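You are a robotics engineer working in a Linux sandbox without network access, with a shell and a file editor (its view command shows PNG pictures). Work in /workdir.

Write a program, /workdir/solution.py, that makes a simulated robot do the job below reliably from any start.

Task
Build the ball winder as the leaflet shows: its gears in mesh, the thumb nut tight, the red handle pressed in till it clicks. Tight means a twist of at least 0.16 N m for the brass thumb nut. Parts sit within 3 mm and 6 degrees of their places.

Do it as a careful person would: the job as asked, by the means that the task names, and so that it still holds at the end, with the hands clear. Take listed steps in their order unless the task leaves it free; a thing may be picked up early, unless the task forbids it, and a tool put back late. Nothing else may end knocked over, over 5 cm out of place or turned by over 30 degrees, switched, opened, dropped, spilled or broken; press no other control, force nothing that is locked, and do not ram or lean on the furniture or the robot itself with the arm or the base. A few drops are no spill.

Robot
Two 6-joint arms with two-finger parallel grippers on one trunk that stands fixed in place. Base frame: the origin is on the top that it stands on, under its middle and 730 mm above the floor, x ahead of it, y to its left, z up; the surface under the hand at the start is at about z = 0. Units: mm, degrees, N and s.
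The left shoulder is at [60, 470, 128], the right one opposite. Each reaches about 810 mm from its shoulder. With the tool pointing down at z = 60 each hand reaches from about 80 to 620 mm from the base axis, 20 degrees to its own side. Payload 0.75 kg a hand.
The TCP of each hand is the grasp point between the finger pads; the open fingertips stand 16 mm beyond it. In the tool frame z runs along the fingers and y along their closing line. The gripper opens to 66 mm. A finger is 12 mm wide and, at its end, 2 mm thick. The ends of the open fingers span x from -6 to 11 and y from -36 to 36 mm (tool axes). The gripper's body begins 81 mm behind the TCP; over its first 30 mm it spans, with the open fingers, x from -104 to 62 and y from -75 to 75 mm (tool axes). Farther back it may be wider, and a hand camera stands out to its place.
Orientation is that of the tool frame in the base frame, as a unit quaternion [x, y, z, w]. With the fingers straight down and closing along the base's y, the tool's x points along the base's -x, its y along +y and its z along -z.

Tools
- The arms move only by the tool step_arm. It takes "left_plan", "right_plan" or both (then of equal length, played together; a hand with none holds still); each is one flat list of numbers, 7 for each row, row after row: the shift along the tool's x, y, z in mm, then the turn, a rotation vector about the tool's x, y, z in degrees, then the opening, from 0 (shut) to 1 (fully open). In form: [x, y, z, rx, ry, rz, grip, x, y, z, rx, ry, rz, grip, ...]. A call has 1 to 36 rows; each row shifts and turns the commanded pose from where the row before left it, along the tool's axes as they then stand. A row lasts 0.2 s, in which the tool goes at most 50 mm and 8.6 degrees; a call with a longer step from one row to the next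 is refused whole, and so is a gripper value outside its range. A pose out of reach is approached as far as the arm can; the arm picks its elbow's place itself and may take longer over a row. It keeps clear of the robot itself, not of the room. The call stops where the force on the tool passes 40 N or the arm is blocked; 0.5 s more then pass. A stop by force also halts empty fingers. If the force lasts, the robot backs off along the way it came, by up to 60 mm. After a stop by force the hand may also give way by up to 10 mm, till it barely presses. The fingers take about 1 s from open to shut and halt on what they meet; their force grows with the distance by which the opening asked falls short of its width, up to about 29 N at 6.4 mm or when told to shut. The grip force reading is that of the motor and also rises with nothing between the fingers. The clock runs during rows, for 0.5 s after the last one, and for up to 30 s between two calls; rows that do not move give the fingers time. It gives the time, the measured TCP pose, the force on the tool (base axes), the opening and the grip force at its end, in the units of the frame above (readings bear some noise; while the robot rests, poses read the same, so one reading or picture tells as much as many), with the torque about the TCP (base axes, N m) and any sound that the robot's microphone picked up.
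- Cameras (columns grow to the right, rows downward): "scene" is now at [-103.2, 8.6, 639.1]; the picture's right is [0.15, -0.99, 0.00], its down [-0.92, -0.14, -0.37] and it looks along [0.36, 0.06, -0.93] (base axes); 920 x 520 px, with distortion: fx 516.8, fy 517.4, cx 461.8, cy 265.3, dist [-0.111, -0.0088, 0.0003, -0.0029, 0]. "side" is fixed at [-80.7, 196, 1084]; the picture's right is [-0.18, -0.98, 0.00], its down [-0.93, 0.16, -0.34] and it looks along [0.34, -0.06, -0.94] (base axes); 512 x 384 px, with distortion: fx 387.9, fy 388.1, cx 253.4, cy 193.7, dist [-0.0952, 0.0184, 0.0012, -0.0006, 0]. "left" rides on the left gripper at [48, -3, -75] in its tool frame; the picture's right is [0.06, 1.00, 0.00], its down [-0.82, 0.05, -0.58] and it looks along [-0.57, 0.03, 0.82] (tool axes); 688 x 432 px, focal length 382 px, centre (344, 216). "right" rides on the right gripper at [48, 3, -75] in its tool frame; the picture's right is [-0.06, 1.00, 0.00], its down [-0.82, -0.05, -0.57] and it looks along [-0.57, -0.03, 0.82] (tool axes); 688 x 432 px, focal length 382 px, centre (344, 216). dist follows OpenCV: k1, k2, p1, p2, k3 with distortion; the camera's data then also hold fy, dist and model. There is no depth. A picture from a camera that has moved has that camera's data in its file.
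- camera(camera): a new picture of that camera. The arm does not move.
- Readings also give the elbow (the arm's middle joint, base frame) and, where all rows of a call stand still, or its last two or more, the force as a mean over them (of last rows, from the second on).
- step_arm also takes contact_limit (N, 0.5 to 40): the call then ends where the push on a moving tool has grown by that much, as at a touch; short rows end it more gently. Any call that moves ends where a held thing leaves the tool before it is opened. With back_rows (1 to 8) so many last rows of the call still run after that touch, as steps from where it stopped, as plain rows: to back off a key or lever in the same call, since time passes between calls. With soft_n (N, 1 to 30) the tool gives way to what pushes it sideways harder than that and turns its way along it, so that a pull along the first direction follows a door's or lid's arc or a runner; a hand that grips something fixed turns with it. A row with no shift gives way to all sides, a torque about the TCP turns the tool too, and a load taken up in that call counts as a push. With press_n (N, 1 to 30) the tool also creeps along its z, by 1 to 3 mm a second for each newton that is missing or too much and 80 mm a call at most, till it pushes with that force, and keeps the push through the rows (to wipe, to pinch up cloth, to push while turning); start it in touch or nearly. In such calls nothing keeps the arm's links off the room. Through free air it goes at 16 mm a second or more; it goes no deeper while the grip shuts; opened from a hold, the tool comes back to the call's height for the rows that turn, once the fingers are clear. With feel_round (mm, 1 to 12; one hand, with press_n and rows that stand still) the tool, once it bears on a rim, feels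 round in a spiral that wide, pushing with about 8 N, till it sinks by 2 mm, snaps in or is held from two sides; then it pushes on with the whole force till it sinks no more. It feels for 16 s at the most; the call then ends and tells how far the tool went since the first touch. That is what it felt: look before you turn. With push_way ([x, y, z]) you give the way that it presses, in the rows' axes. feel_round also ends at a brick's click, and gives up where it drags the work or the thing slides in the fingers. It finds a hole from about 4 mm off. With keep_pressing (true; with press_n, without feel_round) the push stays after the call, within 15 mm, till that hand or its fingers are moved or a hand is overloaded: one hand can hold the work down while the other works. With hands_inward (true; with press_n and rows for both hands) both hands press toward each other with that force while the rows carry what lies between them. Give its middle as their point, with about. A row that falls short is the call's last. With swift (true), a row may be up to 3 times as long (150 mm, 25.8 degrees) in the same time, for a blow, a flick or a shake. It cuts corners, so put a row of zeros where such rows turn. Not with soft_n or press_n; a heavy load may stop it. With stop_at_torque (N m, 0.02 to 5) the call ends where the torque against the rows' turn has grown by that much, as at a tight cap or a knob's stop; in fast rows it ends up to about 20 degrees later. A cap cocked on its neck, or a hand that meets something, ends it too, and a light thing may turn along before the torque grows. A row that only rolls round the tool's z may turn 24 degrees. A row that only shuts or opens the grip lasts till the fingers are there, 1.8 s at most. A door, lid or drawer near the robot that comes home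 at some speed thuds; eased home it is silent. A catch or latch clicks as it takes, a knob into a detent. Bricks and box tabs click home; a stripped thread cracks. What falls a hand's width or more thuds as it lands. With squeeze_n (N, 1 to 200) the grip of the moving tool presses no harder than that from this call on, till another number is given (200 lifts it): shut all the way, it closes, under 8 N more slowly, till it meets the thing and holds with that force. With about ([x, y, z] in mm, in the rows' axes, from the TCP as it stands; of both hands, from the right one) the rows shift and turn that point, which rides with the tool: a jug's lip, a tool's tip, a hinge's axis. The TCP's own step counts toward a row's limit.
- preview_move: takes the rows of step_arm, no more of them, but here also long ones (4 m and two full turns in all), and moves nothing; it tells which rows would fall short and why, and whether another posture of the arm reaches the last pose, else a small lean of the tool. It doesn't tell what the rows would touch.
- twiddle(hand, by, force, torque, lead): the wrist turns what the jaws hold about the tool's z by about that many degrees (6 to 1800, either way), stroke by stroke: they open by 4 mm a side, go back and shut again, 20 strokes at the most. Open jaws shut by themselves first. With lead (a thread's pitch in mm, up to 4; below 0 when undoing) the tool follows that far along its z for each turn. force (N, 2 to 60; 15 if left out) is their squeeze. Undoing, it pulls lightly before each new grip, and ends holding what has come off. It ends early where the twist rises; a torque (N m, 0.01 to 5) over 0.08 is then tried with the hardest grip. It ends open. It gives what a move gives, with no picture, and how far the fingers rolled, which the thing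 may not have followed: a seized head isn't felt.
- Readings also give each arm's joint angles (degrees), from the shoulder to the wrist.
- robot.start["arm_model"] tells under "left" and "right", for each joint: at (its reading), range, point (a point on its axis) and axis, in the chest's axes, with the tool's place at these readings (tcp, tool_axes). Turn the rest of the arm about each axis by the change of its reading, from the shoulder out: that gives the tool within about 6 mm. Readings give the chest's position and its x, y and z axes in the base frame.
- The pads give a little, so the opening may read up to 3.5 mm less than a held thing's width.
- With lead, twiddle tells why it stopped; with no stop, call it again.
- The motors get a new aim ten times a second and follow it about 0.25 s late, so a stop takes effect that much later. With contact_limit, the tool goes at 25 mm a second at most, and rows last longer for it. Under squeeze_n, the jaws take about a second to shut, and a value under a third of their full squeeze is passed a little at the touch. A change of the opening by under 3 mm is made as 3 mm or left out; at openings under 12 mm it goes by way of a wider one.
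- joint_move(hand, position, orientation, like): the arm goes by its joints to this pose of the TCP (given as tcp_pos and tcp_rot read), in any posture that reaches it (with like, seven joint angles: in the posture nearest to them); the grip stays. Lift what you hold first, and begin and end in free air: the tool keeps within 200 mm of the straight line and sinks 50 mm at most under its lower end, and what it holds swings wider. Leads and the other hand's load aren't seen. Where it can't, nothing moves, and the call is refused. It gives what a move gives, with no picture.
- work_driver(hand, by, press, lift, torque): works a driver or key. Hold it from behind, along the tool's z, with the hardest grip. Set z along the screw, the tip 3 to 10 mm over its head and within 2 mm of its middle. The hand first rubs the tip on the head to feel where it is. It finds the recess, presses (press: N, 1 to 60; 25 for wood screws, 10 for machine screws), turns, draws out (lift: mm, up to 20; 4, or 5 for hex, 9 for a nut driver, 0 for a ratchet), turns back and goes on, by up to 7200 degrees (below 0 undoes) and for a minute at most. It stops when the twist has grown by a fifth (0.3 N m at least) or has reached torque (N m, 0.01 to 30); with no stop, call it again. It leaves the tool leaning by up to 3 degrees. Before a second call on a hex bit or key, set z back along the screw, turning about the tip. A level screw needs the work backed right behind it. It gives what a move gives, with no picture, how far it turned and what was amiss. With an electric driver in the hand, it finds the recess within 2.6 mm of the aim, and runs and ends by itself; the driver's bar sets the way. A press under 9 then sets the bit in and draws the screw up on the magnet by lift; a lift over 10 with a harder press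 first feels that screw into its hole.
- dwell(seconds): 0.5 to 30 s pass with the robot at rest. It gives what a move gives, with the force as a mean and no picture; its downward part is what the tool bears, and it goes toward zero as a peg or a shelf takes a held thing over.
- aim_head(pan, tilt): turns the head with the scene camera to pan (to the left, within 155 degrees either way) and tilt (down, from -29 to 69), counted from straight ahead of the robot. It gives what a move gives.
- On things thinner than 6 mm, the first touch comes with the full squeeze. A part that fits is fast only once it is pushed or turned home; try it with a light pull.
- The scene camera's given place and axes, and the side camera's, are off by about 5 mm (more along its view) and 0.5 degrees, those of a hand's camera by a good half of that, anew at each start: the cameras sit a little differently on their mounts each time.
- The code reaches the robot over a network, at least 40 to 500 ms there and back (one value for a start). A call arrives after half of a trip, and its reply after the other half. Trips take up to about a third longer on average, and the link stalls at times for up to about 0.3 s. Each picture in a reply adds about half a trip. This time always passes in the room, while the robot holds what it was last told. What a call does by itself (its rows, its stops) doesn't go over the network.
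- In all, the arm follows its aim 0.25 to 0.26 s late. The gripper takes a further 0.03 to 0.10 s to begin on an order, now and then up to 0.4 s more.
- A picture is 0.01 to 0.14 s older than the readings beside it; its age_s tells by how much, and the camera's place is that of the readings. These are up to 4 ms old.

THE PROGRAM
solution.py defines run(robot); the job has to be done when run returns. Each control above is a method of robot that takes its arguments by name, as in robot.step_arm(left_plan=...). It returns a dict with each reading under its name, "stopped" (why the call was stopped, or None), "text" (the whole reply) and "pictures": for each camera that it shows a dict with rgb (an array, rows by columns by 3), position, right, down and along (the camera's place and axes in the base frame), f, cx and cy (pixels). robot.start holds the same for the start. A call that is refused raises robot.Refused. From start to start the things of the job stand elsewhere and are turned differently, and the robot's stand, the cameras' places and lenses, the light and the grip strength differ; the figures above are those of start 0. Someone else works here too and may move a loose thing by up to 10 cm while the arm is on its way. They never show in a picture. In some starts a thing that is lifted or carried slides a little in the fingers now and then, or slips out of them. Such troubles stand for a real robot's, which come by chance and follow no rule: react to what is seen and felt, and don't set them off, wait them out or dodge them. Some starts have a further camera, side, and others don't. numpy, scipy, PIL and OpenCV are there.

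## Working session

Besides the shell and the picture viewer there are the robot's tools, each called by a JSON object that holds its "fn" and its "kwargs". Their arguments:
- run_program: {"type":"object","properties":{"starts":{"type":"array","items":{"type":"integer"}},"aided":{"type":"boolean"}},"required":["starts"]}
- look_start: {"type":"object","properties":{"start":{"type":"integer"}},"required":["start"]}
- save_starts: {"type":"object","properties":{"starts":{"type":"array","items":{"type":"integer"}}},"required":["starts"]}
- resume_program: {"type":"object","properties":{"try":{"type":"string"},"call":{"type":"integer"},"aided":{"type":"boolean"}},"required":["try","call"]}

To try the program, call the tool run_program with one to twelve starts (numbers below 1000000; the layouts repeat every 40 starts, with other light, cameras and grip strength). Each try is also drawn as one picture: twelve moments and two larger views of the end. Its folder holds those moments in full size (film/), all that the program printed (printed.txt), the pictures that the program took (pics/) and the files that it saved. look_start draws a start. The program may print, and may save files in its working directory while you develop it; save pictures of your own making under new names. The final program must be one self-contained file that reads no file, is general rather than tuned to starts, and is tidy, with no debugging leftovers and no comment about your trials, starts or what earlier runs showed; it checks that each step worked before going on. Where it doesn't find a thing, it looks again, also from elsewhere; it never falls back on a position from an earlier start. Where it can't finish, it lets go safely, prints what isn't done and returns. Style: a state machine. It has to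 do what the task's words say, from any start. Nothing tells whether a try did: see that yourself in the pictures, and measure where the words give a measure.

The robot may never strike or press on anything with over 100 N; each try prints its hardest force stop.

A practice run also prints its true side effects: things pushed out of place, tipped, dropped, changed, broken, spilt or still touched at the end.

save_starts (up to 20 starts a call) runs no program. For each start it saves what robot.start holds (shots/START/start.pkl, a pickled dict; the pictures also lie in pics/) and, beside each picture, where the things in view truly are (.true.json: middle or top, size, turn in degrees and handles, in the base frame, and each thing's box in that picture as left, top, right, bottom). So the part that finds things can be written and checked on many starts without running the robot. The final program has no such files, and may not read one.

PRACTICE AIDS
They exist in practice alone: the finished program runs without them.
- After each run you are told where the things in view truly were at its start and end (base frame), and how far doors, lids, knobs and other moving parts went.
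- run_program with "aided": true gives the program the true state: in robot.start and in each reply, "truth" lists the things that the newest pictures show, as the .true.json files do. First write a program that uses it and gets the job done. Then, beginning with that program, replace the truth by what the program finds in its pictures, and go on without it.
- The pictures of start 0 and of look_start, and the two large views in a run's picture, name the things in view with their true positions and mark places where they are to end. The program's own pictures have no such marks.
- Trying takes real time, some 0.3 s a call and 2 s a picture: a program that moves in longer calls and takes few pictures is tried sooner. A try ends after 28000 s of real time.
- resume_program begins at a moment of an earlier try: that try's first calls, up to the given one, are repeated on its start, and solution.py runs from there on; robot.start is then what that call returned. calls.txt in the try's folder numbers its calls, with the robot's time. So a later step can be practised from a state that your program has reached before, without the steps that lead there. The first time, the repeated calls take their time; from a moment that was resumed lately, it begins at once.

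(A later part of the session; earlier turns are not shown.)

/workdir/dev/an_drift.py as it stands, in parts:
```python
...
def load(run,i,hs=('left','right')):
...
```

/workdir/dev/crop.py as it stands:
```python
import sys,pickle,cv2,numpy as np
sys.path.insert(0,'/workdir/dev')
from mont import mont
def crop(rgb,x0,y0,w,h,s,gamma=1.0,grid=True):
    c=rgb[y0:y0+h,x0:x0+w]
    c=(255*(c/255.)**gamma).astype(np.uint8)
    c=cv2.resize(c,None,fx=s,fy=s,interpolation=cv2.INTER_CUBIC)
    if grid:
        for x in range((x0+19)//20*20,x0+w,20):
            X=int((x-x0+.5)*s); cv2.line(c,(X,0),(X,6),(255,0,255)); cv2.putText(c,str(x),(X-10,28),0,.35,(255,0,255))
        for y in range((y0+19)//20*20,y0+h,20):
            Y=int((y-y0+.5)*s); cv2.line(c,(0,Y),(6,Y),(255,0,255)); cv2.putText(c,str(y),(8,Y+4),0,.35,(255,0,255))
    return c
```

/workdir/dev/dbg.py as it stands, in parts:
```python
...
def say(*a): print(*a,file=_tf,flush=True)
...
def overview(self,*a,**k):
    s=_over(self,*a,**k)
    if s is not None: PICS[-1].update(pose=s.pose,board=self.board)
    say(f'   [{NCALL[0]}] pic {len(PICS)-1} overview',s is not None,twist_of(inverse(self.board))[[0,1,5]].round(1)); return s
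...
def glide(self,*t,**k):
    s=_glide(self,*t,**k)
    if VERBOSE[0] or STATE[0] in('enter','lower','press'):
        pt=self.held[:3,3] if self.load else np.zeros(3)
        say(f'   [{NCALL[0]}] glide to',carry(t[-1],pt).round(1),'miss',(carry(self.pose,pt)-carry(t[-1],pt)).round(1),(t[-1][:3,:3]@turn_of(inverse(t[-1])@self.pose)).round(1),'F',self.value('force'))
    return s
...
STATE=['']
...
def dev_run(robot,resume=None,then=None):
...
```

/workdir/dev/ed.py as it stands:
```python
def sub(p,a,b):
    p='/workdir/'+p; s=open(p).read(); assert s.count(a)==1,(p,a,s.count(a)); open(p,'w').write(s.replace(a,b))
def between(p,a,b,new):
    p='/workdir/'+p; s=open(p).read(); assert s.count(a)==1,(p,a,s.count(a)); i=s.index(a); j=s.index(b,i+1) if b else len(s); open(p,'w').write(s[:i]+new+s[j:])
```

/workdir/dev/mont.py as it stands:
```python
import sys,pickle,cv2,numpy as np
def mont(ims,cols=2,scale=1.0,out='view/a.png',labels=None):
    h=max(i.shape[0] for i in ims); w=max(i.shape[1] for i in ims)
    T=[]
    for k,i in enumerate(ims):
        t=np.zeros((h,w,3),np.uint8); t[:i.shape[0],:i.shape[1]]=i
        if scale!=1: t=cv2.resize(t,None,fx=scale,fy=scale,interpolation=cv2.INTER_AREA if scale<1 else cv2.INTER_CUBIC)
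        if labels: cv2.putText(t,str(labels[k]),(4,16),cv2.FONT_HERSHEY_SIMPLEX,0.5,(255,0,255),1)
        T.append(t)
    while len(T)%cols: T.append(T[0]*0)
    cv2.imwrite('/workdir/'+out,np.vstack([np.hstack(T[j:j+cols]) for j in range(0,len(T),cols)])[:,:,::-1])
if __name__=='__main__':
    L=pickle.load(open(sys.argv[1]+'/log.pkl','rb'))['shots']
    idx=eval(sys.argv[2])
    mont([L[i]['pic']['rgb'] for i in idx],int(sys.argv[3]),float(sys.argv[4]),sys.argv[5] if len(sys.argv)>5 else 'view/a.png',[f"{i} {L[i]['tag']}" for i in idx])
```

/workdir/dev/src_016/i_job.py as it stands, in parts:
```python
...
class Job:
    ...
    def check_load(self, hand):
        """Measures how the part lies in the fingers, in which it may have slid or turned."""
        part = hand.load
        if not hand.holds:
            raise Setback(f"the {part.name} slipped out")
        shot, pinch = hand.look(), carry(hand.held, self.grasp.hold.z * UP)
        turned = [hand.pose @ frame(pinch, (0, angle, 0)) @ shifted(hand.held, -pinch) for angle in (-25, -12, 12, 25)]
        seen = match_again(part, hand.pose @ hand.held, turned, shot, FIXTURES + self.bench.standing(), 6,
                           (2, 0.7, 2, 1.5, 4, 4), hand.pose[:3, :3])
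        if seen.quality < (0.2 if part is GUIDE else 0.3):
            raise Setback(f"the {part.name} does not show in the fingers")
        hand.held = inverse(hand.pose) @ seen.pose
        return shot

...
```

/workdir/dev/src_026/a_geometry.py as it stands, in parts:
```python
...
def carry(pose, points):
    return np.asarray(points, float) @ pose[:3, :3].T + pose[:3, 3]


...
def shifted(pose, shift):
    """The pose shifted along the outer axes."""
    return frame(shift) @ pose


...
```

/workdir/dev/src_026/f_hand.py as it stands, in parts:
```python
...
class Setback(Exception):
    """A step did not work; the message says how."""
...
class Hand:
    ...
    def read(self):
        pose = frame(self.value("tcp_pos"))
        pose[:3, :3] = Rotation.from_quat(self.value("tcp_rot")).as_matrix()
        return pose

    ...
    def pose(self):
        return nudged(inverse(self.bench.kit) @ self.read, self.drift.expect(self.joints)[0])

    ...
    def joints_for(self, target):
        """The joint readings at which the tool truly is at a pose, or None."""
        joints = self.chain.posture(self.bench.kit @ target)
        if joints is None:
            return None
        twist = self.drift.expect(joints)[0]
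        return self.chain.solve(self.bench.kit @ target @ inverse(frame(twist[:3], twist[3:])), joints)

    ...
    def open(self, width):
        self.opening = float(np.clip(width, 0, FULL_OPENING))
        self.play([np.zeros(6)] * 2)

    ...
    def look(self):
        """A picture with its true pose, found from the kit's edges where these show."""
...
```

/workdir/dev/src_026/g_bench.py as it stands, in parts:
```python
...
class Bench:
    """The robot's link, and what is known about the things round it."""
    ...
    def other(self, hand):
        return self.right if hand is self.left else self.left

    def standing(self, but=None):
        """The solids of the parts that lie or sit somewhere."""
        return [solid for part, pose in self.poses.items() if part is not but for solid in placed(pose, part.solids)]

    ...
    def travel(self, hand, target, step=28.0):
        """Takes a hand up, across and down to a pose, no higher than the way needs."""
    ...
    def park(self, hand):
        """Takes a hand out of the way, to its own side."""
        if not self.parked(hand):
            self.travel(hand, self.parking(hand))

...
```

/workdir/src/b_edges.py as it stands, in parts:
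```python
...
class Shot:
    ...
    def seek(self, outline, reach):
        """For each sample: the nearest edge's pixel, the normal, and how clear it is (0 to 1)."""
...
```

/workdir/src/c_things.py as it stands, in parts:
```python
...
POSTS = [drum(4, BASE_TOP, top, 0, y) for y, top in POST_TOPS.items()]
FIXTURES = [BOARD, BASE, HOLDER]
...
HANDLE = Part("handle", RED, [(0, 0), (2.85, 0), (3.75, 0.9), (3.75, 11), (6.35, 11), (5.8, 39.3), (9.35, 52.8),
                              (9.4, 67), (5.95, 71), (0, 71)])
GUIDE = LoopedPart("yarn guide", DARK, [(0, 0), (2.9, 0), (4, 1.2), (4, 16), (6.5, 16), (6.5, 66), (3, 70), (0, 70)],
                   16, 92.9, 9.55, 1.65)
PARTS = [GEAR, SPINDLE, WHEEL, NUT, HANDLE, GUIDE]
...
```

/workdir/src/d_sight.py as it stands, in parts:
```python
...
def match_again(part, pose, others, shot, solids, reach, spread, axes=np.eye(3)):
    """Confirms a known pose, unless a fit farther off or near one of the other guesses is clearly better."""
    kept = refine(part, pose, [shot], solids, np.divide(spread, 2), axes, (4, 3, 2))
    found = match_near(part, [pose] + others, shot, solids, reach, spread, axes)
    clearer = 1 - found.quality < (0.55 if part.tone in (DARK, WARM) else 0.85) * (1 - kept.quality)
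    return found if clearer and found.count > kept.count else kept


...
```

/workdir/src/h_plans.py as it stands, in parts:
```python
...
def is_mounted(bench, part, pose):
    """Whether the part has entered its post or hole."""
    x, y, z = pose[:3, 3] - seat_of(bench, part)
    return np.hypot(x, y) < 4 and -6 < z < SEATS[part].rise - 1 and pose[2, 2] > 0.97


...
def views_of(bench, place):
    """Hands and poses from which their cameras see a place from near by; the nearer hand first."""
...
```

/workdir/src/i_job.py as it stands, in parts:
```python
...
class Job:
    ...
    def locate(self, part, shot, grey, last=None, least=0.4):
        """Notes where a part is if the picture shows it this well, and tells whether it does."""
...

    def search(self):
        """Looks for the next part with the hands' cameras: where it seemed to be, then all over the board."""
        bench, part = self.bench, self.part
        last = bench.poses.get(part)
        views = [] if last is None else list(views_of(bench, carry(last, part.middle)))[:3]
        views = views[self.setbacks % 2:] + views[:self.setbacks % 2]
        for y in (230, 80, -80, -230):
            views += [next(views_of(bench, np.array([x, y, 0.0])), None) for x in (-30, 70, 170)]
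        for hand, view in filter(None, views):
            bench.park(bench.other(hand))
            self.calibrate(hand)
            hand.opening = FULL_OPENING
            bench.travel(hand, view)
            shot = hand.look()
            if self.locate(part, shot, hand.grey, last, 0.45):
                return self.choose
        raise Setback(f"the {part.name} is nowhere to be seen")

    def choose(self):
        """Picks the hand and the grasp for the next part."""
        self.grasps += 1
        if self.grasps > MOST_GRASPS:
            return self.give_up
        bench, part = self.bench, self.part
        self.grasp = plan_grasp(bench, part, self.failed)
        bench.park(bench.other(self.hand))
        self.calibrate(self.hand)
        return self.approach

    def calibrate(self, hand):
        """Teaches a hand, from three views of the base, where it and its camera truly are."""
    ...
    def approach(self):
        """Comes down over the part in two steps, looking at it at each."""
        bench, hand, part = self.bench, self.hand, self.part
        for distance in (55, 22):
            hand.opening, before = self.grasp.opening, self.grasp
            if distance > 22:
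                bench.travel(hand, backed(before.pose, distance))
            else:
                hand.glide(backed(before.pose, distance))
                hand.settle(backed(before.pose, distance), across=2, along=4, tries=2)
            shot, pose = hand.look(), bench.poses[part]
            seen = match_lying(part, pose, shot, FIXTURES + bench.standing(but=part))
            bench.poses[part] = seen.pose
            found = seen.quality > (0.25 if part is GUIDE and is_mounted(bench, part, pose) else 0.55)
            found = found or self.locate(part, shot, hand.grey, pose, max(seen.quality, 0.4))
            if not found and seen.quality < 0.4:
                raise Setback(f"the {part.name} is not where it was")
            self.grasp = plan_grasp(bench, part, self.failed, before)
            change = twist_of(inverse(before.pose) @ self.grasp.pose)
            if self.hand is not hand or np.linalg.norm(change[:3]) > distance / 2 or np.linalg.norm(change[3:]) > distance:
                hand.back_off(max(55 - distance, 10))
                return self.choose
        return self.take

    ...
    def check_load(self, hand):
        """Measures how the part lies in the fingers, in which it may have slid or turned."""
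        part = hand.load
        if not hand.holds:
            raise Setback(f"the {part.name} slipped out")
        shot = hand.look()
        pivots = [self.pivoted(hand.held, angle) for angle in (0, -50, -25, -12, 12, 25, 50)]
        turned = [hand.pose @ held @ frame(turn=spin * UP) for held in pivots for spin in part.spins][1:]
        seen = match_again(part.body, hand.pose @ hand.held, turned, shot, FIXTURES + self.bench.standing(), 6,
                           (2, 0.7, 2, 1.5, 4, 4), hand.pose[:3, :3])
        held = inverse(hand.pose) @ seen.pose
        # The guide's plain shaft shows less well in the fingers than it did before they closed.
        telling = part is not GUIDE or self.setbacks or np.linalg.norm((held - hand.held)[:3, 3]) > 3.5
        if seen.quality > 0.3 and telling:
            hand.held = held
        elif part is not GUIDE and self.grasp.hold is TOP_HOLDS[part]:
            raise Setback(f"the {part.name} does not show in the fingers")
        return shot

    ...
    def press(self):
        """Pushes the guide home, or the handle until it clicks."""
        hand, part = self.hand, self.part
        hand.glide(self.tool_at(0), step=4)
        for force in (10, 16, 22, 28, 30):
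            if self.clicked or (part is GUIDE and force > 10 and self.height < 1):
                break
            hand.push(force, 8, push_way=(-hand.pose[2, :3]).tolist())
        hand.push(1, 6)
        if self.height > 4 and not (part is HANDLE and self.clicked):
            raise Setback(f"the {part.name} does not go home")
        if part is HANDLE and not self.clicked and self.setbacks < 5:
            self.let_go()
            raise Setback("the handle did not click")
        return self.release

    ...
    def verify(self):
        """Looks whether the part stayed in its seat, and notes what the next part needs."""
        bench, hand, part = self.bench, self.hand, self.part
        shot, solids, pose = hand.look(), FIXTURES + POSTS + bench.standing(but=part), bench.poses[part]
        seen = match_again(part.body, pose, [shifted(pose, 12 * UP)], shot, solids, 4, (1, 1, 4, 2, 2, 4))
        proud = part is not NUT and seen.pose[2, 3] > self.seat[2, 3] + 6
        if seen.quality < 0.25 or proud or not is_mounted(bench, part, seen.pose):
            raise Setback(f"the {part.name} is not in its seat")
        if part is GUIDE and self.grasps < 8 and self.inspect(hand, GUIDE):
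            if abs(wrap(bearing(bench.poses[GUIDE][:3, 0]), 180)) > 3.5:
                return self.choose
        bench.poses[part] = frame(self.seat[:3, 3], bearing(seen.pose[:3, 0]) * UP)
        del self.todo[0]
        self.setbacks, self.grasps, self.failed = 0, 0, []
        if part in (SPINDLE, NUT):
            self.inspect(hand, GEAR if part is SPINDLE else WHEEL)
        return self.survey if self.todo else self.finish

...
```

View /workdir/view/a.png

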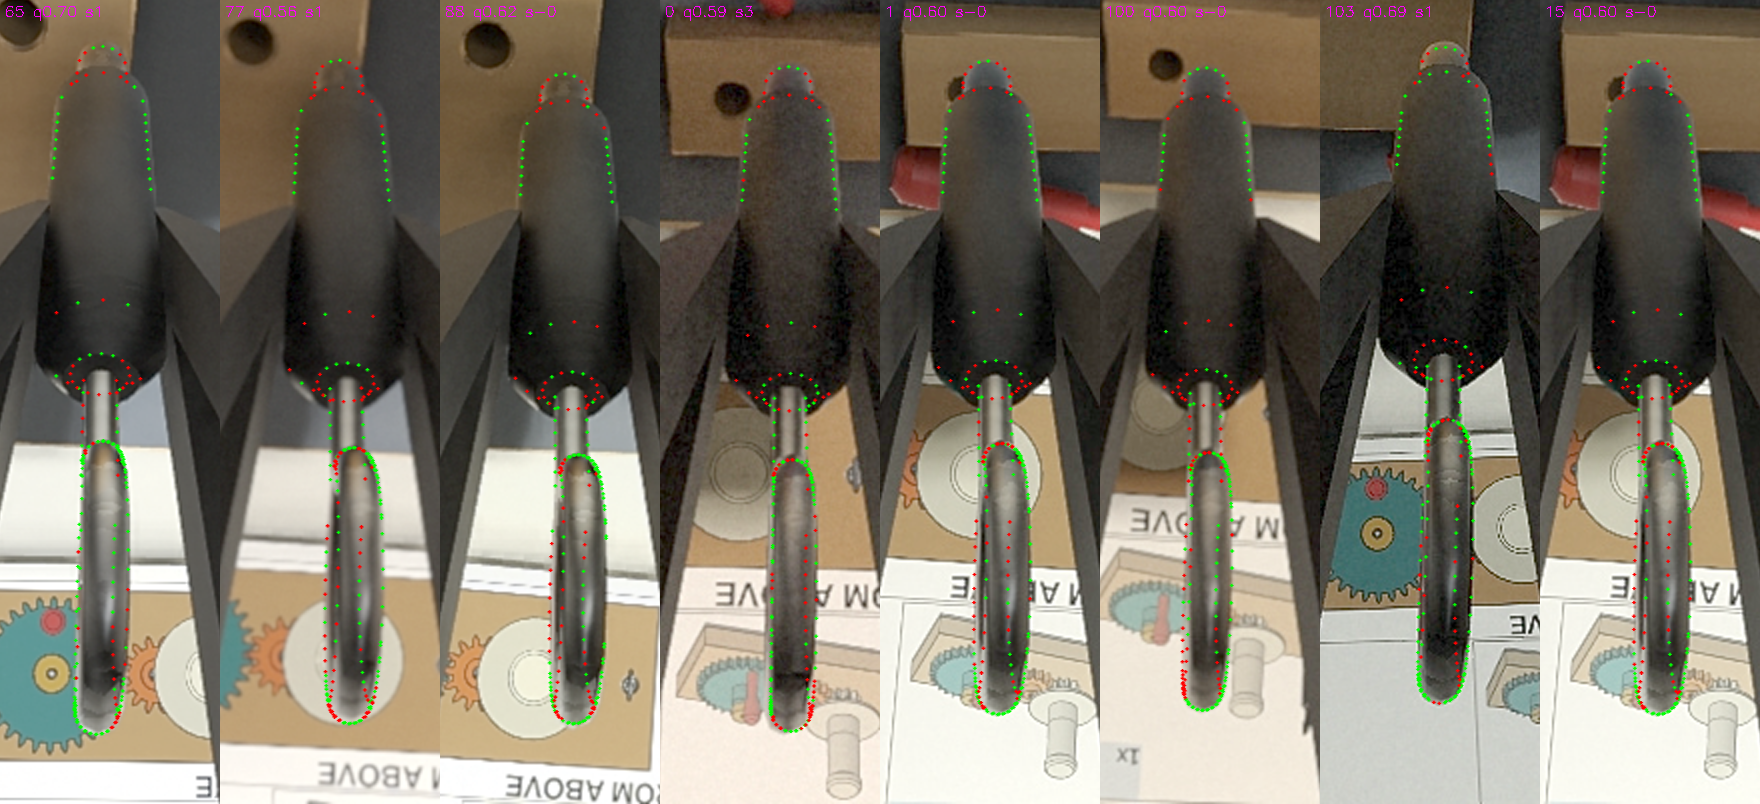

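```bash
cd /workdir && cat /tmp/a.txt | tail -2; cat > /tmp/s.py <<'E'
import glob,re,numpy as np
n=0
for f in sorted(glob.glob('runs/01[6-9]*/trace.txt')+glob.glob('runs/02[0-5]*/trace.txt')):
    L=open(f).read().split('\n'); st=''; seq={}
    for a,b in zip(L,L[1:]):
        if a.startswith('=='): st=a.split()[1]; 
        if a.startswith('== take'): n+=1
        m=re.search(r'pic \d+ [lr].* at \[(.*)\] w (.*)',a); k=re.search(r'match_aga (.*) q(\S+) \[(.*)\] tilt (\S+)',b)
        if m and k and st in('take','align','sight','enter'):
            t=np.array(m[1].split(),float); p=np.array(k[3].split(),float)
            seq.setdefault((k[1],n),[]).append((st[0],round(np.linalg.norm(t-p),1),float(k[4]),float(m[2]),float(k[2])))
    for k,s in seq.items():
        d=[x[1] for x in s]
        if np.ptp(d)>1.8 or max(x[2] for x in s[1:] or [(0,0,0)])>5: print(f.split('/')[1],k[0],' '.join('%s:%.1f/%.0f°/w%.0f/q%.1f'%x for x in s[:7]))
print(n)
E
python3 /tmp/s.py
```

```text
spindle | 0:56 t0 q0.69 | 1:56 t125 q0.56 | 100:56 t126 q0.53 | 103:58 t0 q0.74 | 15:58 t0 q0.69 | 2:58 t126 q0.57 | 3:58 t126 q0.62 | 4:56 t107 q0.35 **e836/-48** | 7:58 t124 q0.57 | 85:58 t113 q0.33 **e242/-57**
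good 8 of 10 27.9 s each
016_start1 handle t:35.5/85°/w11/q0.8 a:66.3/1°/w18/q0.7 a:66.6/0°/w18/q0.7 e:66.5/0°/w18/q0.8
016_start2 handle t:27.2/101°/w11/q0.6 a:64.1/1°/w17/q0.7 a:64.1/2°/w17/q0.7 e:64.1/1°/w17/q0.6 e:61.7/25°/w17/q0.6 a:61.1/2°/w17/q0.6 a:61.0/0°/w17/q0.6
016_start2 handle t:26.3/88°/w11/q0.9 a:65.2/0°/w17/q0.8 a:65.3/0°/w17/q0.8 e:65.0/1°/w17/q0.6 e:62.3/2°/w17/q0.8 a:62.2/0°/w17/q0.8 a:62.1/0°/w17/q0.8
016_start3 thumb nut t:19.3/3°/w25/q0.8 a:19.1/0°/w25/q0.6 a:20.0/6°/w25/q0.8 e:19.8/0°/w25/q0.8
016_start3 handle t:30.8/74°/w11/q0.7 a:65.5/1°/w17/q0.6 a:65.9/2°/w17/q0.7 e:66.0/1°/w17/q0.6 e:64.8/1°/w17/q0.6
016_start3 yarn guide t:61.0/0°/w12/q0.4 a:60.8/1°/w12/q0.3 a:61.0/1°/w12/q0.3 e:62.4/0°/w12/q0.5 e:61.2/2°/w12/q0.3 a:60.7/0°/w12/q0.3 a:60.1/1°/w12/q0.4
016_start4 spindle t:63.5/106°/w33/q0.3 a:108.2/1°/w36/q0.5 a:108.3/0°/w36/q0.5 e:108.3/0°/w36/q0.5
016_start4 handle t:30.7/85°/w11/q0.7 a:66.1/0°/w17/q0.7 a:66.2/0°/w17/q0.6 e:66.0/2°/w17/q0.8
017_start10 handle t:41.0/87°/w11/q0.8 s:65.7/5°/w17/q0.8 s:65.7/1°/w17/q0.8
017_start2 handle t:21.8/101°/w11/q0.7 s:65.0/1°/w17/q0.6
017_start3 handle t:32.0/74°/w11/q0.8 s:65.1/1°/w17/q0.7 s:64.8/0°/w17/q0.5
017_start6 handle t:31.4/86°/w11/q0.8 s:65.7/3°/w18/q0.8
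018_start15 small gear t:31.0/0°/w19/q0.6 a:37.7/1°/w19/q0.7 a:38.0/0°/w19/q0.7 e:38.2/0°/w19/q0.7
018_start15 thumb nut t:21.0/45°/w26/q0.5 a:17.2/11°/w26/q0.6 a:17.0/0°/w26/q0.6 e:20.7/24°/w25/q0.6
018_start15 handle t:35.2/86°/w11/q0.8 s:66.8/0°/w18/q0.8 s:64.9/0°/w17/q0.8
018_start17 handle t:32.3/86°/w11/q0.8 s:67.2/0°/w17/q0.8
018_start18 handle t:29.3/87°/w11/q0.8 s:64.5/1°/w18/q0.6
018_start22 crank wheel t:30.5/0°/w27/q0.8 a:31.3/1°/w27/q0.3 a:29.6/1°/w27/q0.3 a:29.5/0°/w27/q0.3 e:30.8/0°/w27/q0.2
018_start32 handle t:31.2/87°/w11/q0.8 s:66.5/0°/w18/q0.7
018_start7 handle t:17.9/83°/w11/q0.8 s:67.0/0°/w18/q0.7
021_start22 thumb nut t:19.3/1°/w26/q0.6 a:20.4/1°/w26/q0.6 a:20.6/0°/w26/q0.7 e:21.1/1°/w26/q0.7
024_start50 handle t:37.1/88°/w11/q0.8 s:65.1/0°/w17/q0.8
024_start57 handle t:33.5/86°/w11/q0.9 s:67.1/1°/w17/q0.8
024_start61 spindle t:106.9/0°/w37/q0.7 a:111.2/1°/w38/q0.6 a:111.3/1°/w38/q0.6 e:111.2/0°/w38/q0.6
024_start61 handle t:25.2/85°/w11/q0.7 s:65.2/1°/w18/q0.9
024_start65 handle t:31.0/86°/w11/q0.8 s:65.8/0°/w17/q0.7
024_start67 handle t:29.9/86°/w11/q0.7 s:64.6/1°/w17/q0.6
024_start72 handle t:31.3/86°/w11/q0.8 s:64.8/0°/w18/q0.8
024_start77 handle t:26.5/84°/w11/q0.7 s:66.6/1°/w17/q0.8
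025_start100 handle t:32.9/86°/w11/q0.5 s:63.4/0°/w17/q0.8
025_start100 yarn guide t:61.9/1°/w13/q0.6 s:58.9/52°/w13/q0.7
025_start102 handle t:23.3/87°/w11/q0.8 s:65.1/1°/w17/q0.6
025_start85 handle t:32.5/87°/w11/q0.6 s:66.0/0°/w17/q0.9
025_start88 handle t:31.0/87°/w11/q0.8 s:65.6/0°/w17/q0.8
025_start89 spindle t:107.6/0°/w37/q0.7 a:110.0/0°/w37/q0.5 a:110.6/0°/w37/q0.6 e:110.6/0°/w37/q0.5
025_start89 handle t:21.7/97°/w11/q0.9 s:67.9/1°/w17/q0.8
025_start91 handle t:40.7/85°/w12/q0.7 s:66.9/1°/w18/q0.8
025_start92 handle t:34.3/86°/w11/q0.8 s:67.0/1°/w17/q0.7
025_start93 handle t:19.0/77°/w11/q0.8 s:66.2/0°/w17/q0.8
025_start94 thumb nut t:19.3/18°/w26/q0.5 a:18.9/1°/w26/q0.4 a:18.2/2°/w26/q0.5 e:17.4/0°/w26/q0.6
025_start94 handle t:32.7/88°/w11/q0.8 s:65.8/0°/w17/q0.7
025_start96 handle t:31.1/87°/w11/q0.7 s:64.4/0°/w17/q0.8
025_start99 handle t:29.5/87°/w11/q0.8 s:65.7/0°/w17/q0.9
243
```

```bash
cd /workdir && python3 - <<'E'
exec(open('dev/ed.py').read())
sub('src/c_things.py',"9.55, 1.65)","9.6, 1.55)")
sub('src/i_job.py',"seen = match_again(part.body, hand.pose @ hand.held, turned,","seen = match_again(part, hand.pose @ hand.held, turned,")
sub('src/i_job.py',"        if self.height > 4 and not (part is HANDLE and self.clicked):\n","        if self.height > SEATS[part].rise - 6 and not (part is HANDLE and self.clicked):\n")
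sub('src/i_job.py','''        shot, solids, pose = hand.look(), FIXTURES + POSTS + bench.standing(but=part), bench.poses[part]
        seen = match_again(part.body, pose, [shifted(pose, 12 * UP)], shot, solids, 4, (1, 1, 4, 2, 2, 4))
''','''        shot, solids, pose = hand.look(), FIXTURES + POSTS + bench.standing(but=part), bench.poses[part]
        home, *higher = (shifted(pose, (self.seat[2, 3] + height - pose[2, 3]) * UP) for height in (0, 6, 12))
        seen = match_again(part.body, home, higher, shot, solids, 4, (1, 1, 4, 2, 2, 4))
''')
between('src/i_job.py','    def search(self):','    def choose(','''    def search(self):
        """Looks for the next part with the hands' cameras: where it seemed to be, and in doubt all over the board."""
        bench, part = self.bench, self.part
        last = bench.poses.get(part)
        views = [] if last is None else list(views_of(bench, carry(last, part.middle)))[self.setbacks % 2:][:2]
        for y in (230, 80, -80, -230) if last is None or self.setbacks % 4 == 0 else ():
            views += [next(views_of(bench, np.array([x, y, 0.0])), None) for x in (-30, 70, 170)]
        for hand, view in filter(None, views):
            bench.park(bench.other(hand))
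            self.calibrate(hand)
            hand.opening = FULL_OPENING
            bench.travel(hand, view)
            shot = hand.look()
            if self.locate(part, shot, hand.grey, last, 0.67 if part is GUIDE else 0.47):
                return self.choose
        if last is None:
            raise Setback(f"the {part.name} is nowhere to be seen")
        return self.choose

''')
sub('src/i_job.py',"found = seen.quality > (0.25 if part is GUIDE and is_mounted(bench, part, pose) else 0.55)","faint = part is GUIDE and (pose[2, 2] < 0.7 or is_mounted(bench, part, pose))\n            found = seen.quality > (0.25 if faint else 0.55)")
E
sleep 240; cat /tmp/a.txt | tail -2; ps aux | grep t_drop | head -1
```

```text
spindle | 0:57 t0 q0.79 | 0:58 t0 q0.81 | 1:57 t125 q0.47 | 1:58 t125 q0.70 | 100:57 t126 q0.51 | 100:58 t126 q0.69 | 103:59 t0 q0.83 | 103:60 t0 q0.82 | 15:59 t0 q0.87 | 15:60 t0 q0.65 | 2:59 t126 q0.54 | 2:60 t126 q0.66 | 3:59 t126 q0.55 | 3:60 t126 q0.70 | 7:59 t124 q0.60 | 7:60 t124 q0.44 | 85:59 t113 q0.17 **e31/-103** | 85:60 t113 q0.24 **e114/-64**
good 16 of 18 12.5 s each
agent     2944  0.0  0.0   4320  2616 ?        S    08:03   0:00 grep t_drop
```

```bash
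cd /workdir && cat > dev/faults.py <<'E'
# practice only: imitates a slip of chosen parts on their way, and leaves the program to cope
import fcntl
def ticket():
    with open('/workdir/dev/ticket','a+') as f:
        fcntl.flock(f,fcntl.LOCK_EX); f.seek(0); n=len(f.read()); f.write('x')
    return n
def inject(names):
    left=set(names); rng=np.random.default_rng(); _travel=Bench.travel; print('FAULTS',names); say('FAULTS',names)
    def travel(self,hand,target,step=28.):
        if hand.load and hand.load.name[:2] in left and STATE[0] in('align','sight','hand_over') and (STATE[0]!='hand_over' or rng.random()<.5):
            left.discard(hand.load.name[:2]); here=hand.pose; share=rng.uniform(.0,1.)
            mid=here.copy(); mid[:2,3]+=share*(target[:2,3]-here[:2,3]); mid[2,3]=max(here[2,3],target[2,3]) if share>.15 else here[2,3]
            if hand.joints_for(mid) is None: mid=target
            _travel(self,hand,mid); say('   DROP',hand.load.name,'share %.2f'%share); hand.open(hand.width+10); hand.glide(shifted(hand.pose,12*UP)); hand.open(0)
            raise Setback('imitated slip')
        return _travel(self,hand,target,step)
    Bench.travel=travel
    _finish=Job.finish
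    def finish(self):
        r=_finish(self); self.bench.overview(*HEAD_VIEWS[0]); return r
    Job.finish=finish
E
rm -f dev/ticket; cat > solution.py <<'E'
exec(open('/workdir/dev/base.py').read()); exec(open('/workdir/dev/dbg.py').read()); exec(open('/workdir/dev/faults.py').read())
def run(robot):
    sets=[('sm','ya'),('sp','ha'),('cr','ya'),('th','ya'),('sp','th'),('sm','ha')]
    try: k=ticket()
    except Exception as e: print(e); k=np.random.default_rng().integers(6)
    inject(sets[k%6]); dev_run(robot)
E
```

```text
(no output)
```

{"fn": "run_program", "kwargs": {"starts": [100,103,0,1,2,3,4,6,7,10,15,17]}}

```text
start 100: the program ran to its end; ended at 1003 s after 367 calls; force stops 0; side effects: none; picture: runs/027_start100/film.png
truly, at the start (base frame, mm): small gear middle [269.0, 102.0, 20.0], turned -179.0 degrees; yarn spindle middle [108.0, 292.0, 67.0], turned 88.0 degrees; crank wheel middle [137.0, -219.0, 24.0], turned 169.0 degrees; yarn guide middle [250.0, 270.0, 63.0], turned -90.0 degrees; brass thumb nut middle [290.0, -61.0, 16.0], turned 110.0 degrees; crank handle middle [246.0, 3.0, 17.0], turned -80.0 degrees; red jumper middle [466.0, -107.0, 24.0], its own corners (two of the hem, then the upper outer ends) [[479.0, -11.0, 5.0], [554.0, -193.0, 3.0], [491.0, -150.0, 8.0], [411.0, -113.0, 3.0]], the middle of its top edge [532.0, -83.0, 1.0], 20% lying open; ball winder leaflet middle [451.0, 292.0, 133.0], turned -93.0 degrees; winder project board middle [190.0, 20.0, 14.0], turned -90.0 degrees; ball winder base middle [145.0, 25.0, 49.0], turned -90.0 degrees
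truly, at the end (base frame, mm): small gear middle [145.0, 29.0, 50.0], turned -136.0 degrees; yarn spindle middle [145.0, 71.0, 96.0], turned 105.0 degrees; crank wheel middle [145.0, -49.0, 54.0], turned 130.0 degrees; yarn guide middle [145.0, 146.0, 73.0], turned -89.0 degrees; brass thumb nut middle [145.0, -49.0, 77.0], turned 91.0 degrees; crank handle middle [121.0, -21.0, 76.0], turned 84.0 degrees; ball winder leaflet middle [451.0, 292.0, 133.0], turned -93.0 degrees
FAULTS ('sm', 'ha')
Setback: imitated slip.
Setback: imitated slip.
The ball winder is built.

start 103: the program ran to its end; ended at 789 s after 364 calls; force stops 0; side effects: none; picture: runs/027_start103/film.png
truly, at the start (base frame, mm): small gear middle [274.0, -92.0, 20.0], turned 85.0 degrees; yarn spindle middle [122.0, 252.0, 67.0], turned -113.0 degrees; crank wheel middle [183.0, -215.0, 24.0], turned -13.0 degrees; yarn guide middle [250.0, 270.0, 63.0], turned -90.0 degrees; brass thumb nut middle [248.0, 4.0, 16.0], turned 155.0 degrees; crank handle middle [258.0, 160.0, 17.0], turned -159.0 degrees; winder project board middle [190.0, 20.0, 14.0], turned -90.0 degrees; ball winder base middle [145.0, 25.0, 49.0], turned -90.0 degrees; red jumper middle [466.0, -107.0, 24.0], its own corners (two of the hem, then the upper outer ends) [[479.0, -11.0, 5.0], [554.0, -193.0, 3.0], [491.0, -150.0, 8.0], [411.0, -113.0, 3.0]], the middle of its top edge [532.0, -83.0, 1.0], 20% lying open; ball winder leaflet middle [472.0, 288.0, 133.0], turned -85.0 degrees
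truly, at the end (base frame, mm): small gear middle [145.0, 29.0, 50.0], turned 78.0 degrees; yarn spindle middle [145.0, 71.0, 96.0], turned -86.0 degrees; crank wheel middle [145.0, -48.0, 54.0], turned -32.0 degrees; yarn guide middle [145.0, 146.0, 73.0], turned -88.0 degrees; brass thumb nut middle [145.0, -49.0, 77.0], turned 179.0 degrees; crank handle middle [176.0, -68.0, 76.0], turned 83.0 degrees; ball winder leaflet middle [472.0, 288.0, 133.0], turned -85.0 degrees
FAULTS ('sp', 'th')
Setback: imitated slip.
Setback: imitated slip.
The ball winder is built.

start 0: the program ran to its end; ended at 940 s after 397 calls; force stops 0; side effects: none; picture: runs/027_start0/film.png
truly, at the start (base frame, mm): small gear middle [258.0, -145.0, 20.0], turned 78.0 degrees; yarn spindle middle [124.0, 282.0, 67.0], turned 71.0 degrees; crank wheel middle [150.0, -205.0, 24.0], turned -90.0 degrees; yarn guide middle [250.0, 270.0, 63.0], turned -90.0 degrees; brass thumb nut middle [234.0, -64.0, 16.0], turned -77.0 degrees; crank handle middle [203.0, 212.0, 17.0], turned 112.0 degrees; ball winder leaflet middle [460.0, 300.0, 133.0], turned -90.0 degrees; red jumper middle [466.0, -107.0, 24.0], its own corners (two of the hem, then the upper outer ends) [[479.0, -11.0, 5.0], [554.0, -193.0, 3.0], [491.0, -150.0, 8.0], [411.0, -112.0, 3.0]], the middle of its top edge [532.0, -83.0, 1.0], 20% lying open
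truly, at the end (base frame, mm): small gear middle [144.0, 27.0, 50.0], turned 82.0 degrees; yarn spindle middle [144.0, 69.0, 96.0], turned 84.0 degrees; crank wheel middle [143.0, -50.0, 54.0], turned -130.0 degrees; yarn guide middle [145.0, 144.0, 73.0], turned 91.0 degrees; brass thumb nut middle [143.0, -50.0, 77.0], turned -58.0 degrees; crank handle middle [119.0, -78.0, 76.0], turned 76.0 degrees; ball winder leaflet middle [460.0, 300.0, 133.0], turned -90.0 degrees
FAULTS ('cr', 'ya')
Setback: imitated slip.
Setback: imitated slip.
The ball winder is built.

start 1: the program ran to its end; ended at 888 s after 364 calls; force stops 0; side effects: none; picture: runs/027_start1/film.png
truly, at the start (base frame, mm): small gear middle [304.0, 139.0, 20.0], turned 75.0 degrees; yarn spindle middle [95.0, 272.0, 67.0], turned 62.0 degrees; crank wheel middle [268.0, -224.0, 24.0], turned -1.0 degrees; yarn guide middle [250.0, 270.0, 63.0], turned -90.0 degrees; brass thumb nut middle [101.0, -180.0, 16.0], turned 133.0 degrees; crank handle middle [243.0, -42.0, 17.0], turned -115.0 degrees; winder project board middle [190.0, 20.0, 14.0], turned -90.0 degrees; ball winder base middle [145.0, 25.0, 49.0], turned -90.0 degrees; red jumper middle [466.0, -107.0, 24.0], its own corners (two of the hem, then the upper outer ends) [[479.0, -11.0, 5.0], [554.0, -193.0, 3.0], [491.0, -150.0, 8.0], [411.0, -113.0, 3.0]], the middle of its top edge [532.0, -83.0, 1.0], 20% lying open; ball winder leaflet middle [482.0, 289.0, 133.0], turned -86.0 degrees
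truly, at the end (base frame, mm): small gear middle [145.0, 28.0, 50.0], turned 101.0 degrees; yarn spindle middle [145.0, 70.0, 96.0], turned 94.0 degrees; crank wheel middle [144.0, -50.0, 54.0], turned -6.0 degrees; yarn guide middle [145.0, 145.0, 73.0], turned 90.0 degrees; brass thumb nut middle [145.0, -50.0, 77.0], turned 100.0 degrees; crank handle middle [181.0, -54.0, 76.0], turned 33.0 degrees; ball winder leaflet middle [482.0, 289.0, 133.0], turned -86.0 degrees
FAULTS ('sm', 'ya')
Setback: imitated slip.
Setback: imitated slip.
The ball winder is built.

start 2: the program ran to its end; ended at 674 s after 323 calls; force stops 0; side effects: none; picture: runs/027_start2/film.png
truly, at the start (base frame, mm): small gear middle [292.0, 200.0, 20.0], turned -24.0 degrees; yarn spindle middle [79.0, 249.0, 67.0], turned -134.0 degrees; crank wheel middle [259.0, -220.0, 24.0], turned -2.0 degrees; yarn guide middle [250.0, 270.0, 63.0], turned -90.0 degrees; brass thumb nut middle [254.0, 58.0, 16.0], turned -114.0 degrees; crank handle middle [305.0, -58.0, 15.0], turned -3.0 degrees; ball winder leaflet middle [464.0, 241.0, 133.0], turned -85.0 degrees; red jumper middle [466.0, -107.0, 24.0], its own corners (two of the hem, then the upper outer ends) [[479.0, -11.0, 5.0], [554.0, -193.0, 3.0], [491.0, -150.0, 8.0], [411.0, -112.0, 3.0]], the middle of its top edge [532.0, -83.0, 1.0], 20% lying open; winder project board middle [190.0, 20.0, 14.0], turned -90.0 degrees; ball winder base middle [145.0, 25.0, 49.0], turned -90.0 degrees
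truly, at the end (base frame, mm): small gear middle [144.0, 30.0, 50.0], turned -15.0 degrees; yarn spindle middle [145.0, 72.0, 96.0], turned -108.0 degrees; crank wheel middle [143.0, -48.0, 54.0], turned -13.0 degrees; yarn guide middle [146.0, 147.0, 73.0], turned -90.0 degrees; brass thumb nut middle [143.0, -48.0, 77.0], turned -75.0 degrees; crank handle middle [179.0, -56.0, 76.0], turned 120.0 degrees; ball winder leaflet middle [464.0, 241.0, 133.0], turned -85.0 degrees
FAULTS ('sm', 'ha')
Setback: imitated slip.
Setback: imitated slip.
The ball winder is built.

start 3: the program ran to its end; ended at 928 s after 429 calls; force stops 1, the hardest at 44 N; side effects: none; picture: runs/027_start3/film.png
truly, at the start (base frame, mm): small gear middle [279.0, 64.0, 20.0], turned 100.0 degrees; yarn spindle middle [123.0, 243.0, 67.0], turned -112.0 degrees; crank wheel middle [217.0, -206.0, 24.0], turned 115.0 degrees; yarn guide middle [250.0, 270.0, 63.0], turned -90.0 degrees; brass thumb nut middle [282.0, -63.0, 16.0], turned 162.0 degrees; crank handle middle [185.0, 330.0, 13.0], turned 136.0 degrees; ball winder leaflet middle [490.0, 241.0, 133.0], turned -78.0 degrees; winder project board middle [190.0, 20.0, 14.0], turned -90.0 degrees; ball winder base middle [145.0, 25.0, 49.0], turned -90.0 degrees; red jumper middle [466.0, -107.0, 24.0], its own corners (two of the hem, then the upper outer ends) [[479.0, -11.0, 5.0], [554.0, -193.0, 3.0], [491.0, -150.0, 8.0], [411.0, -112.0, 3.0]], the middle of its top edge [532.0, -83.0, 1.0], 20% lying open
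truly, at the end (base frame, mm): small gear middle [143.0, 24.0, 50.0], turned 147.0 degrees; yarn spindle middle [143.0, 66.0, 96.0], turned -149.0 degrees; crank wheel middle [141.0, -53.0, 54.0], turned 103.0 degrees; yarn guide middle [144.0, 141.0, 73.0], turned -91.0 degrees; brass thumb nut middle [141.0, -53.0, 77.0], turned 141.0 degrees; crank handle middle [133.0, -17.0, 76.0], turned -74.0 degrees; ball winder leaflet middle [490.0, 241.0, 133.0], turned -78.0 degrees
FAULTS ('sp', 'ha')
Setback: imitated slip.
Setback: the thumb nut does not show on its post.
Setback: the thumb nut does not show on its post.
Setback: imitated slip.
The ball winder is built.

start 4: the program ran to its end; ended at 847 s after 425 calls; force stops 1, the hardest at 61 N; side effects: none; picture: runs/027_start4/film.png
truly, at the start (base frame, mm): small gear middle [296.0, -136.0, 20.0], turned -143.0 degrees; yarn spindle middle [109.0, 270.0, 67.0], turned 165.0 degrees; crank wheel middle [80.0, -212.0, 24.0], turned 131.0 degrees; yarn guide middle [250.0, 270.0, 63.0], turned -90.0 degrees; brass thumb nut middle [259.0, 149.0, 16.0], turned 53.0 degrees; crank handle middle [336.0, 170.0, 8.0], turned 168.0 degrees; ball winder leaflet middle [474.0, 226.0, 133.0], turned -92.0 degrees; winder project board middle [190.0, 20.0, 14.0], turned -90.0 degrees; red jumper middle [466.0, -107.0, 24.0], its own corners (two of the hem, then the upper outer ends) [[479.0, -11.0, 5.0], [554.0, -193.0, 3.0], [491.0, -150.0, 8.0], [411.0, -113.0, 3.0]], the middle of its top edge [532.0, -83.0, 1.0], 20% lying open; ball winder base middle [145.0, 25.0, 49.0], turned -90.0 degrees
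truly, at the end (base frame, mm): small gear middle [145.0, 27.0, 50.0], turned -135.0 degrees; yarn spindle middle [145.0, 70.0, 96.0], turned -157.0 degrees; crank wheel middle [145.0, -50.0, 54.0], turned 71.0 degrees; yarn guide middle [145.0, 144.0, 73.0], turned 90.0 degrees; brass thumb nut middle [145.0, -50.0, 77.0], turned -1.0 degrees; crank handle middle [157.0, -16.0, 76.0], turned -134.0 degrees; ball winder leaflet middle [474.0, 226.0, 133.0], turned -92.0 degrees
FAULTS ('sm', 'ya')
Setback: imitated slip.
Setback: imitated slip.
The ball winder is built.

start 6: the program ran to its end; ended at 1431 s after 541 calls; force stops 0; side effects: none; picture: runs/027_start6/film.png
truly, at the start (base frame, mm): small gear middle [304.0, 33.0, 20.0], turned 23.0 degrees; yarn spindle middle [89.0, 283.0, 67.0], turned 103.0 degrees; crank wheel middle [188.0, -197.0, 24.0], turned -80.0 degrees; yarn guide middle [250.0, 270.0, 63.0], turned -90.0 degrees; brass thumb nut middle [293.0, -193.0, 16.0], turned -97.0 degrees; crank handle middle [222.0, 206.0, 17.0], turned 90.0 degrees; winder project board middle [190.0, 20.0, 14.0], turned -90.0 degrees; ball winder base middle [145.0, 25.0, 49.0], turned -90.0 degrees; red jumper middle [466.0, -107.0, 24.0], its own corners (two of the hem, then the upper outer ends) [[479.0, -11.0, 5.0], [554.0, -193.0, 3.0], [491.0, -150.0, 8.0], [411.0, -112.0, 3.0]], the middle of its top edge [532.0, -83.0, 1.0], 20% lying open; ball winder leaflet middle [462.0, 287.0, 133.0], turned -87.0 degrees
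truly, at the end (base frame, mm): small gear middle [144.0, 28.0, 50.0], turned 97.0 degrees; yarn spindle middle [145.0, 70.0, 96.0], turned 127.0 degrees; crank wheel middle [143.0, -49.0, 54.0], turned -99.0 degrees; yarn guide middle [255.0, 19.0, 16.0], turned -1.0 degrees; brass thumb nut middle [143.0, -50.0, 77.0], turned -125.0 degrees; crank handle middle [137.0, -86.0, 76.0], turned 75.0 degrees; ball winder leaflet middle [462.0, 287.0, 133.0], turned -87.0 degrees
FAULTS ('th', 'ya')
Setback: the small gear is not in its seat.
Setback: imitated slip.
Setback: imitated slip.
Setback: the fingers missed the yarn guide.
Setback: the yarn guide slipped out.
Setback: the fingers missed the yarn guide.
Setback: the left hand does not see the yarn guide.
Setback: the left hand does not see the yarn guide.
Setback: the left hand does not see the yarn guide.
Setback: the left hand does not see the yarn guide.
Setback: the left hand does not see the yarn guide.
Setback: the left hand does not see the yarn guide.
Not done: yarn guide

start 7: the program ran to its end; ended at 750 s after 318 calls; force stops 0; side effects: none; picture: runs/027_start7/film.png
truly, at the start (base frame, mm): small gear middle [272.0, 138.0, 20.0], turned -132.0 degrees; yarn spindle middle [117.0, 314.0, 67.0], turned 12.0 degrees; crank wheel middle [277.0, -138.0, 24.0], turned 85.0 degrees; yarn guide middle [250.0, 270.0, 63.0], turned -90.0 degrees; brass thumb nut middle [238.0, -7.0, 16.0], turned -45.0 degrees; crank handle middle [284.0, 223.0, 17.0], turned -86.0 degrees; ball winder leaflet middle [467.0, 259.0, 133.0], turned -80.0 degrees; red jumper middle [466.0, -107.0, 24.0], its own corners (two of the hem, then the upper outer ends) [[479.0, -11.0,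 5.0], [554.0, -193.0, 3.0], [491.0, -150.0, 8.0], [411.0, -112.0, 3.0]], the middle of its top edge [532.0, -83.0, 1.0], 20% lying open; winder project board middle [190.0, 20.0, 14.0], turned -90.0 degrees; ball winder base middle [145.0, 25.0, 49.0], turned -90.0 degrees
truly, at the end (base frame, mm): small gear middle [145.0, 27.0, 50.0], turned -108.0 degrees; yarn spindle middle [145.0, 70.0, 96.0], turned 30.0 degrees; crank wheel middle [145.0, -50.0, 54.0], turned 69.0 degrees; yarn guide middle [145.0, 144.0, 73.0], turned -89.0 degrees; brass thumb nut middle [145.0, -50.0, 77.0], turned -25.0 degrees; crank handle middle [158.0, -16.0, 76.0], turned -144.0 degrees; ball winder leaflet middle [467.0, 259.0, 133.0], turned -80.0 degrees
FAULTS ('sp', 'ha')
Setback: imitated slip.
Setback: imitated slip.
The ball winder is built.

start 10: the program ran to its end; ended at 1012 s after 437 calls; force stops 0; side effects: none; picture: runs/027_start10/film.png
truly, at the start (base frame, mm): small gear middle [179.0, 194.0, 20.0], turned -91.0 degrees; yarn spindle middle [81.0, 263.0, 67.0], turned 108.0 degrees; crank wheel middle [107.0, -258.0, 24.0], turned -42.0 degrees; yarn guide middle [250.0, 220.0, 63.0], turned -90.0 degrees; brass thumb nut middle [313.0, 120.0, 11.0], turned -101.0 degrees; crank handle middle [316.0, -54.0, 8.0], turned -20.0 degrees; ball winder leaflet middle [486.0, 190.0, 133.0], turned -78.0 degrees; red jumper middle [466.0, -157.0, 24.0], its own corners (two of the hem, then the upper outer ends) [[479.0, -61.0, 5.0], [554.0, -243.0, 3.0], [491.0, -200.0, 8.0], [411.0, -163.0, 3.0]], the middle of its top edge [532.0, -133.0, 1.0], 20% lying open; winder project board middle [190.0, -30.0, 14.0], turned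 -90.0 degrees; ball winder base middle [145.0, -25.0, 49.0], turned -90.0 degrees
truly, at the end (base frame, mm): small gear middle [143.0, -24.0, 50.0], turned -32.0 degrees; yarn spindle middle [144.0, 18.0, 96.0], turned 164.0 degrees; crank wheel middle [143.0, -101.0, 54.0], turned -98.0 degrees; yarn guide middle [144.0, 93.0, 73.0], turned -90.0 degrees; brass thumb nut middle [143.0, -101.0, 77.0], turned 148.0 degrees; crank handle middle [137.0, -138.0, 76.0], turned -29.0 degrees; ball winder leaflet middle [486.0, 190.0, 133.0], turned -78.0 degrees; red jumper middle [466.0, -157.0, 24.0], its own corners (two of the hem, then the upper outer ends) [[479.0, -61.0, 5.0], [554.0, -243.0, 3.0], [491.0, -200.0, 8.0], [411.0, -163.0, 3.0]], the middle of its top edge [532.0, -133.0, 1.0], 20% lying open
FAULTS ('th', 'ya')
Setback: the small gear is not in its seat.
Setback: imitated slip.
Setback: imitated slip.
The ball winder is built.

start 15: the program ran to its end; ended at 942 s after 411 calls; force stops 0; side effects: none; picture: runs/027_start15/film.png
truly, at the start (base frame, mm): small gear middle [297.0, 111.0, 20.0], turned -28.0 degrees; yarn spindle middle [95.0, 311.0, 67.0], turned -118.0 degrees; crank wheel middle [65.0, -220.0, 23.0], turned -54.0 degrees; yarn guide middle [250.0, 270.0, 63.0], turned -90.0 degrees; brass thumb nut middle [312.0, -164.0, 12.0], turned -82.0 degrees; crank handle middle [288.0, 234.0, 17.0], turned -2.0 degrees; winder project board middle [190.0, 20.0, 14.0], turned -90.0 degrees; ball winder base middle [145.0, 25.0, 49.0], turned -90.0 degrees; red jumper middle [466.0, -107.0, 24.0], its own corners (two of the hem, then the upper outer ends) [[479.0, -11.0, 5.0], [554.0, -193.0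, 3.0], [491.0, -150.0, 8.0], [411.0, -112.0, 3.0]], the middle of its top edge [532.0, -83.0, 1.0], 20% lying open; ball winder leaflet middle [480.0, 297.0, 133.0], turned -95.0 degrees
truly, at the end (base frame, mm): small gear middle [145.0, 28.0, 50.0], turned 77.0 degrees; yarn spindle middle [145.0, 71.0, 96.0], turned -53.0 degrees; crank wheel middle [145.0, -49.0, 54.0], turned -149.0 degrees; yarn guide middle [146.0, 146.0, 73.0], turned -91.0 degrees; brass thumb nut middle [145.0, -49.0, 77.0], turned -4.0 degrees; crank handle middle [113.0, -68.0, 76.0], turned 31.0 degrees; ball winder leaflet middle [480.0, 297.0, 133.0], turned -95.0 degrees
FAULTS ('sp', 'th')
Setback: imitated slip.
Setback: the crank wheel slipped out.
Setback: imitated slip.
The ball winder is built.

start 17: the program ran to its end; ended at 879 s after 390 calls; force stops 0; side effects: none; picture: runs/027_start17/film.png
truly, at the start (base frame, mm): small gear middle [283.0, 94.0, 20.0], turned 158.0 degrees; yarn spindle middle [93.0, 290.0, 67.0], turned 116.0 degrees; crank wheel middle [196.0, -218.0, 24.0], turned -149.0 degrees; yarn guide middle [250.0, 270.0, 63.0], turned -90.0 degrees; brass thumb nut middle [265.0, -100.0, 16.0], turned -99.0 degrees; crank handle middle [219.0, 222.0, 17.0], turned -92.0 degrees; red jumper middle [466.0, -107.0, 24.0], its own corners (two of the hem, then the upper outer ends) [[479.0, -11.0, 5.0], [554.0, -193.0, 3.0], [491.0, -150.0, 8.0], [411.0, -112.0, 3.0]], the middle of its top edge [532.0, -83.0, 1.0], 20% lying open; winder project board middle [190.0, 20.0, 14.0], turned -90.0 degrees; ball winder base middle [145.0, 25.0, 49.0], turned -90.0 degrees; ball winder leaflet middle [488.0, 249.0,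 133.0], turned -96.0 degrees
truly, at the end (base frame, mm): small gear middle [144.0, 28.0, 50.0], turned 163.0 degrees; yarn spindle middle [145.0, 70.0, 96.0], turned 146.0 degrees; crank wheel middle [144.0, -50.0, 54.0], turned 160.0 degrees; yarn guide middle [144.0, 145.0, 73.0], turned -91.0 degrees; brass thumb nut middle [144.0, -50.0, 77.0], turned 119.0 degrees; crank handle middle [110.0, -37.0, 76.0], turned 77.0 degrees; ball winder leaflet middle [488.0, 249.0, 133.0], turned -96.0 degrees
FAULTS ('cr', 'ya')
Setback: imitated slip.
Setback: imitated slip.
The ball winder is built.
```

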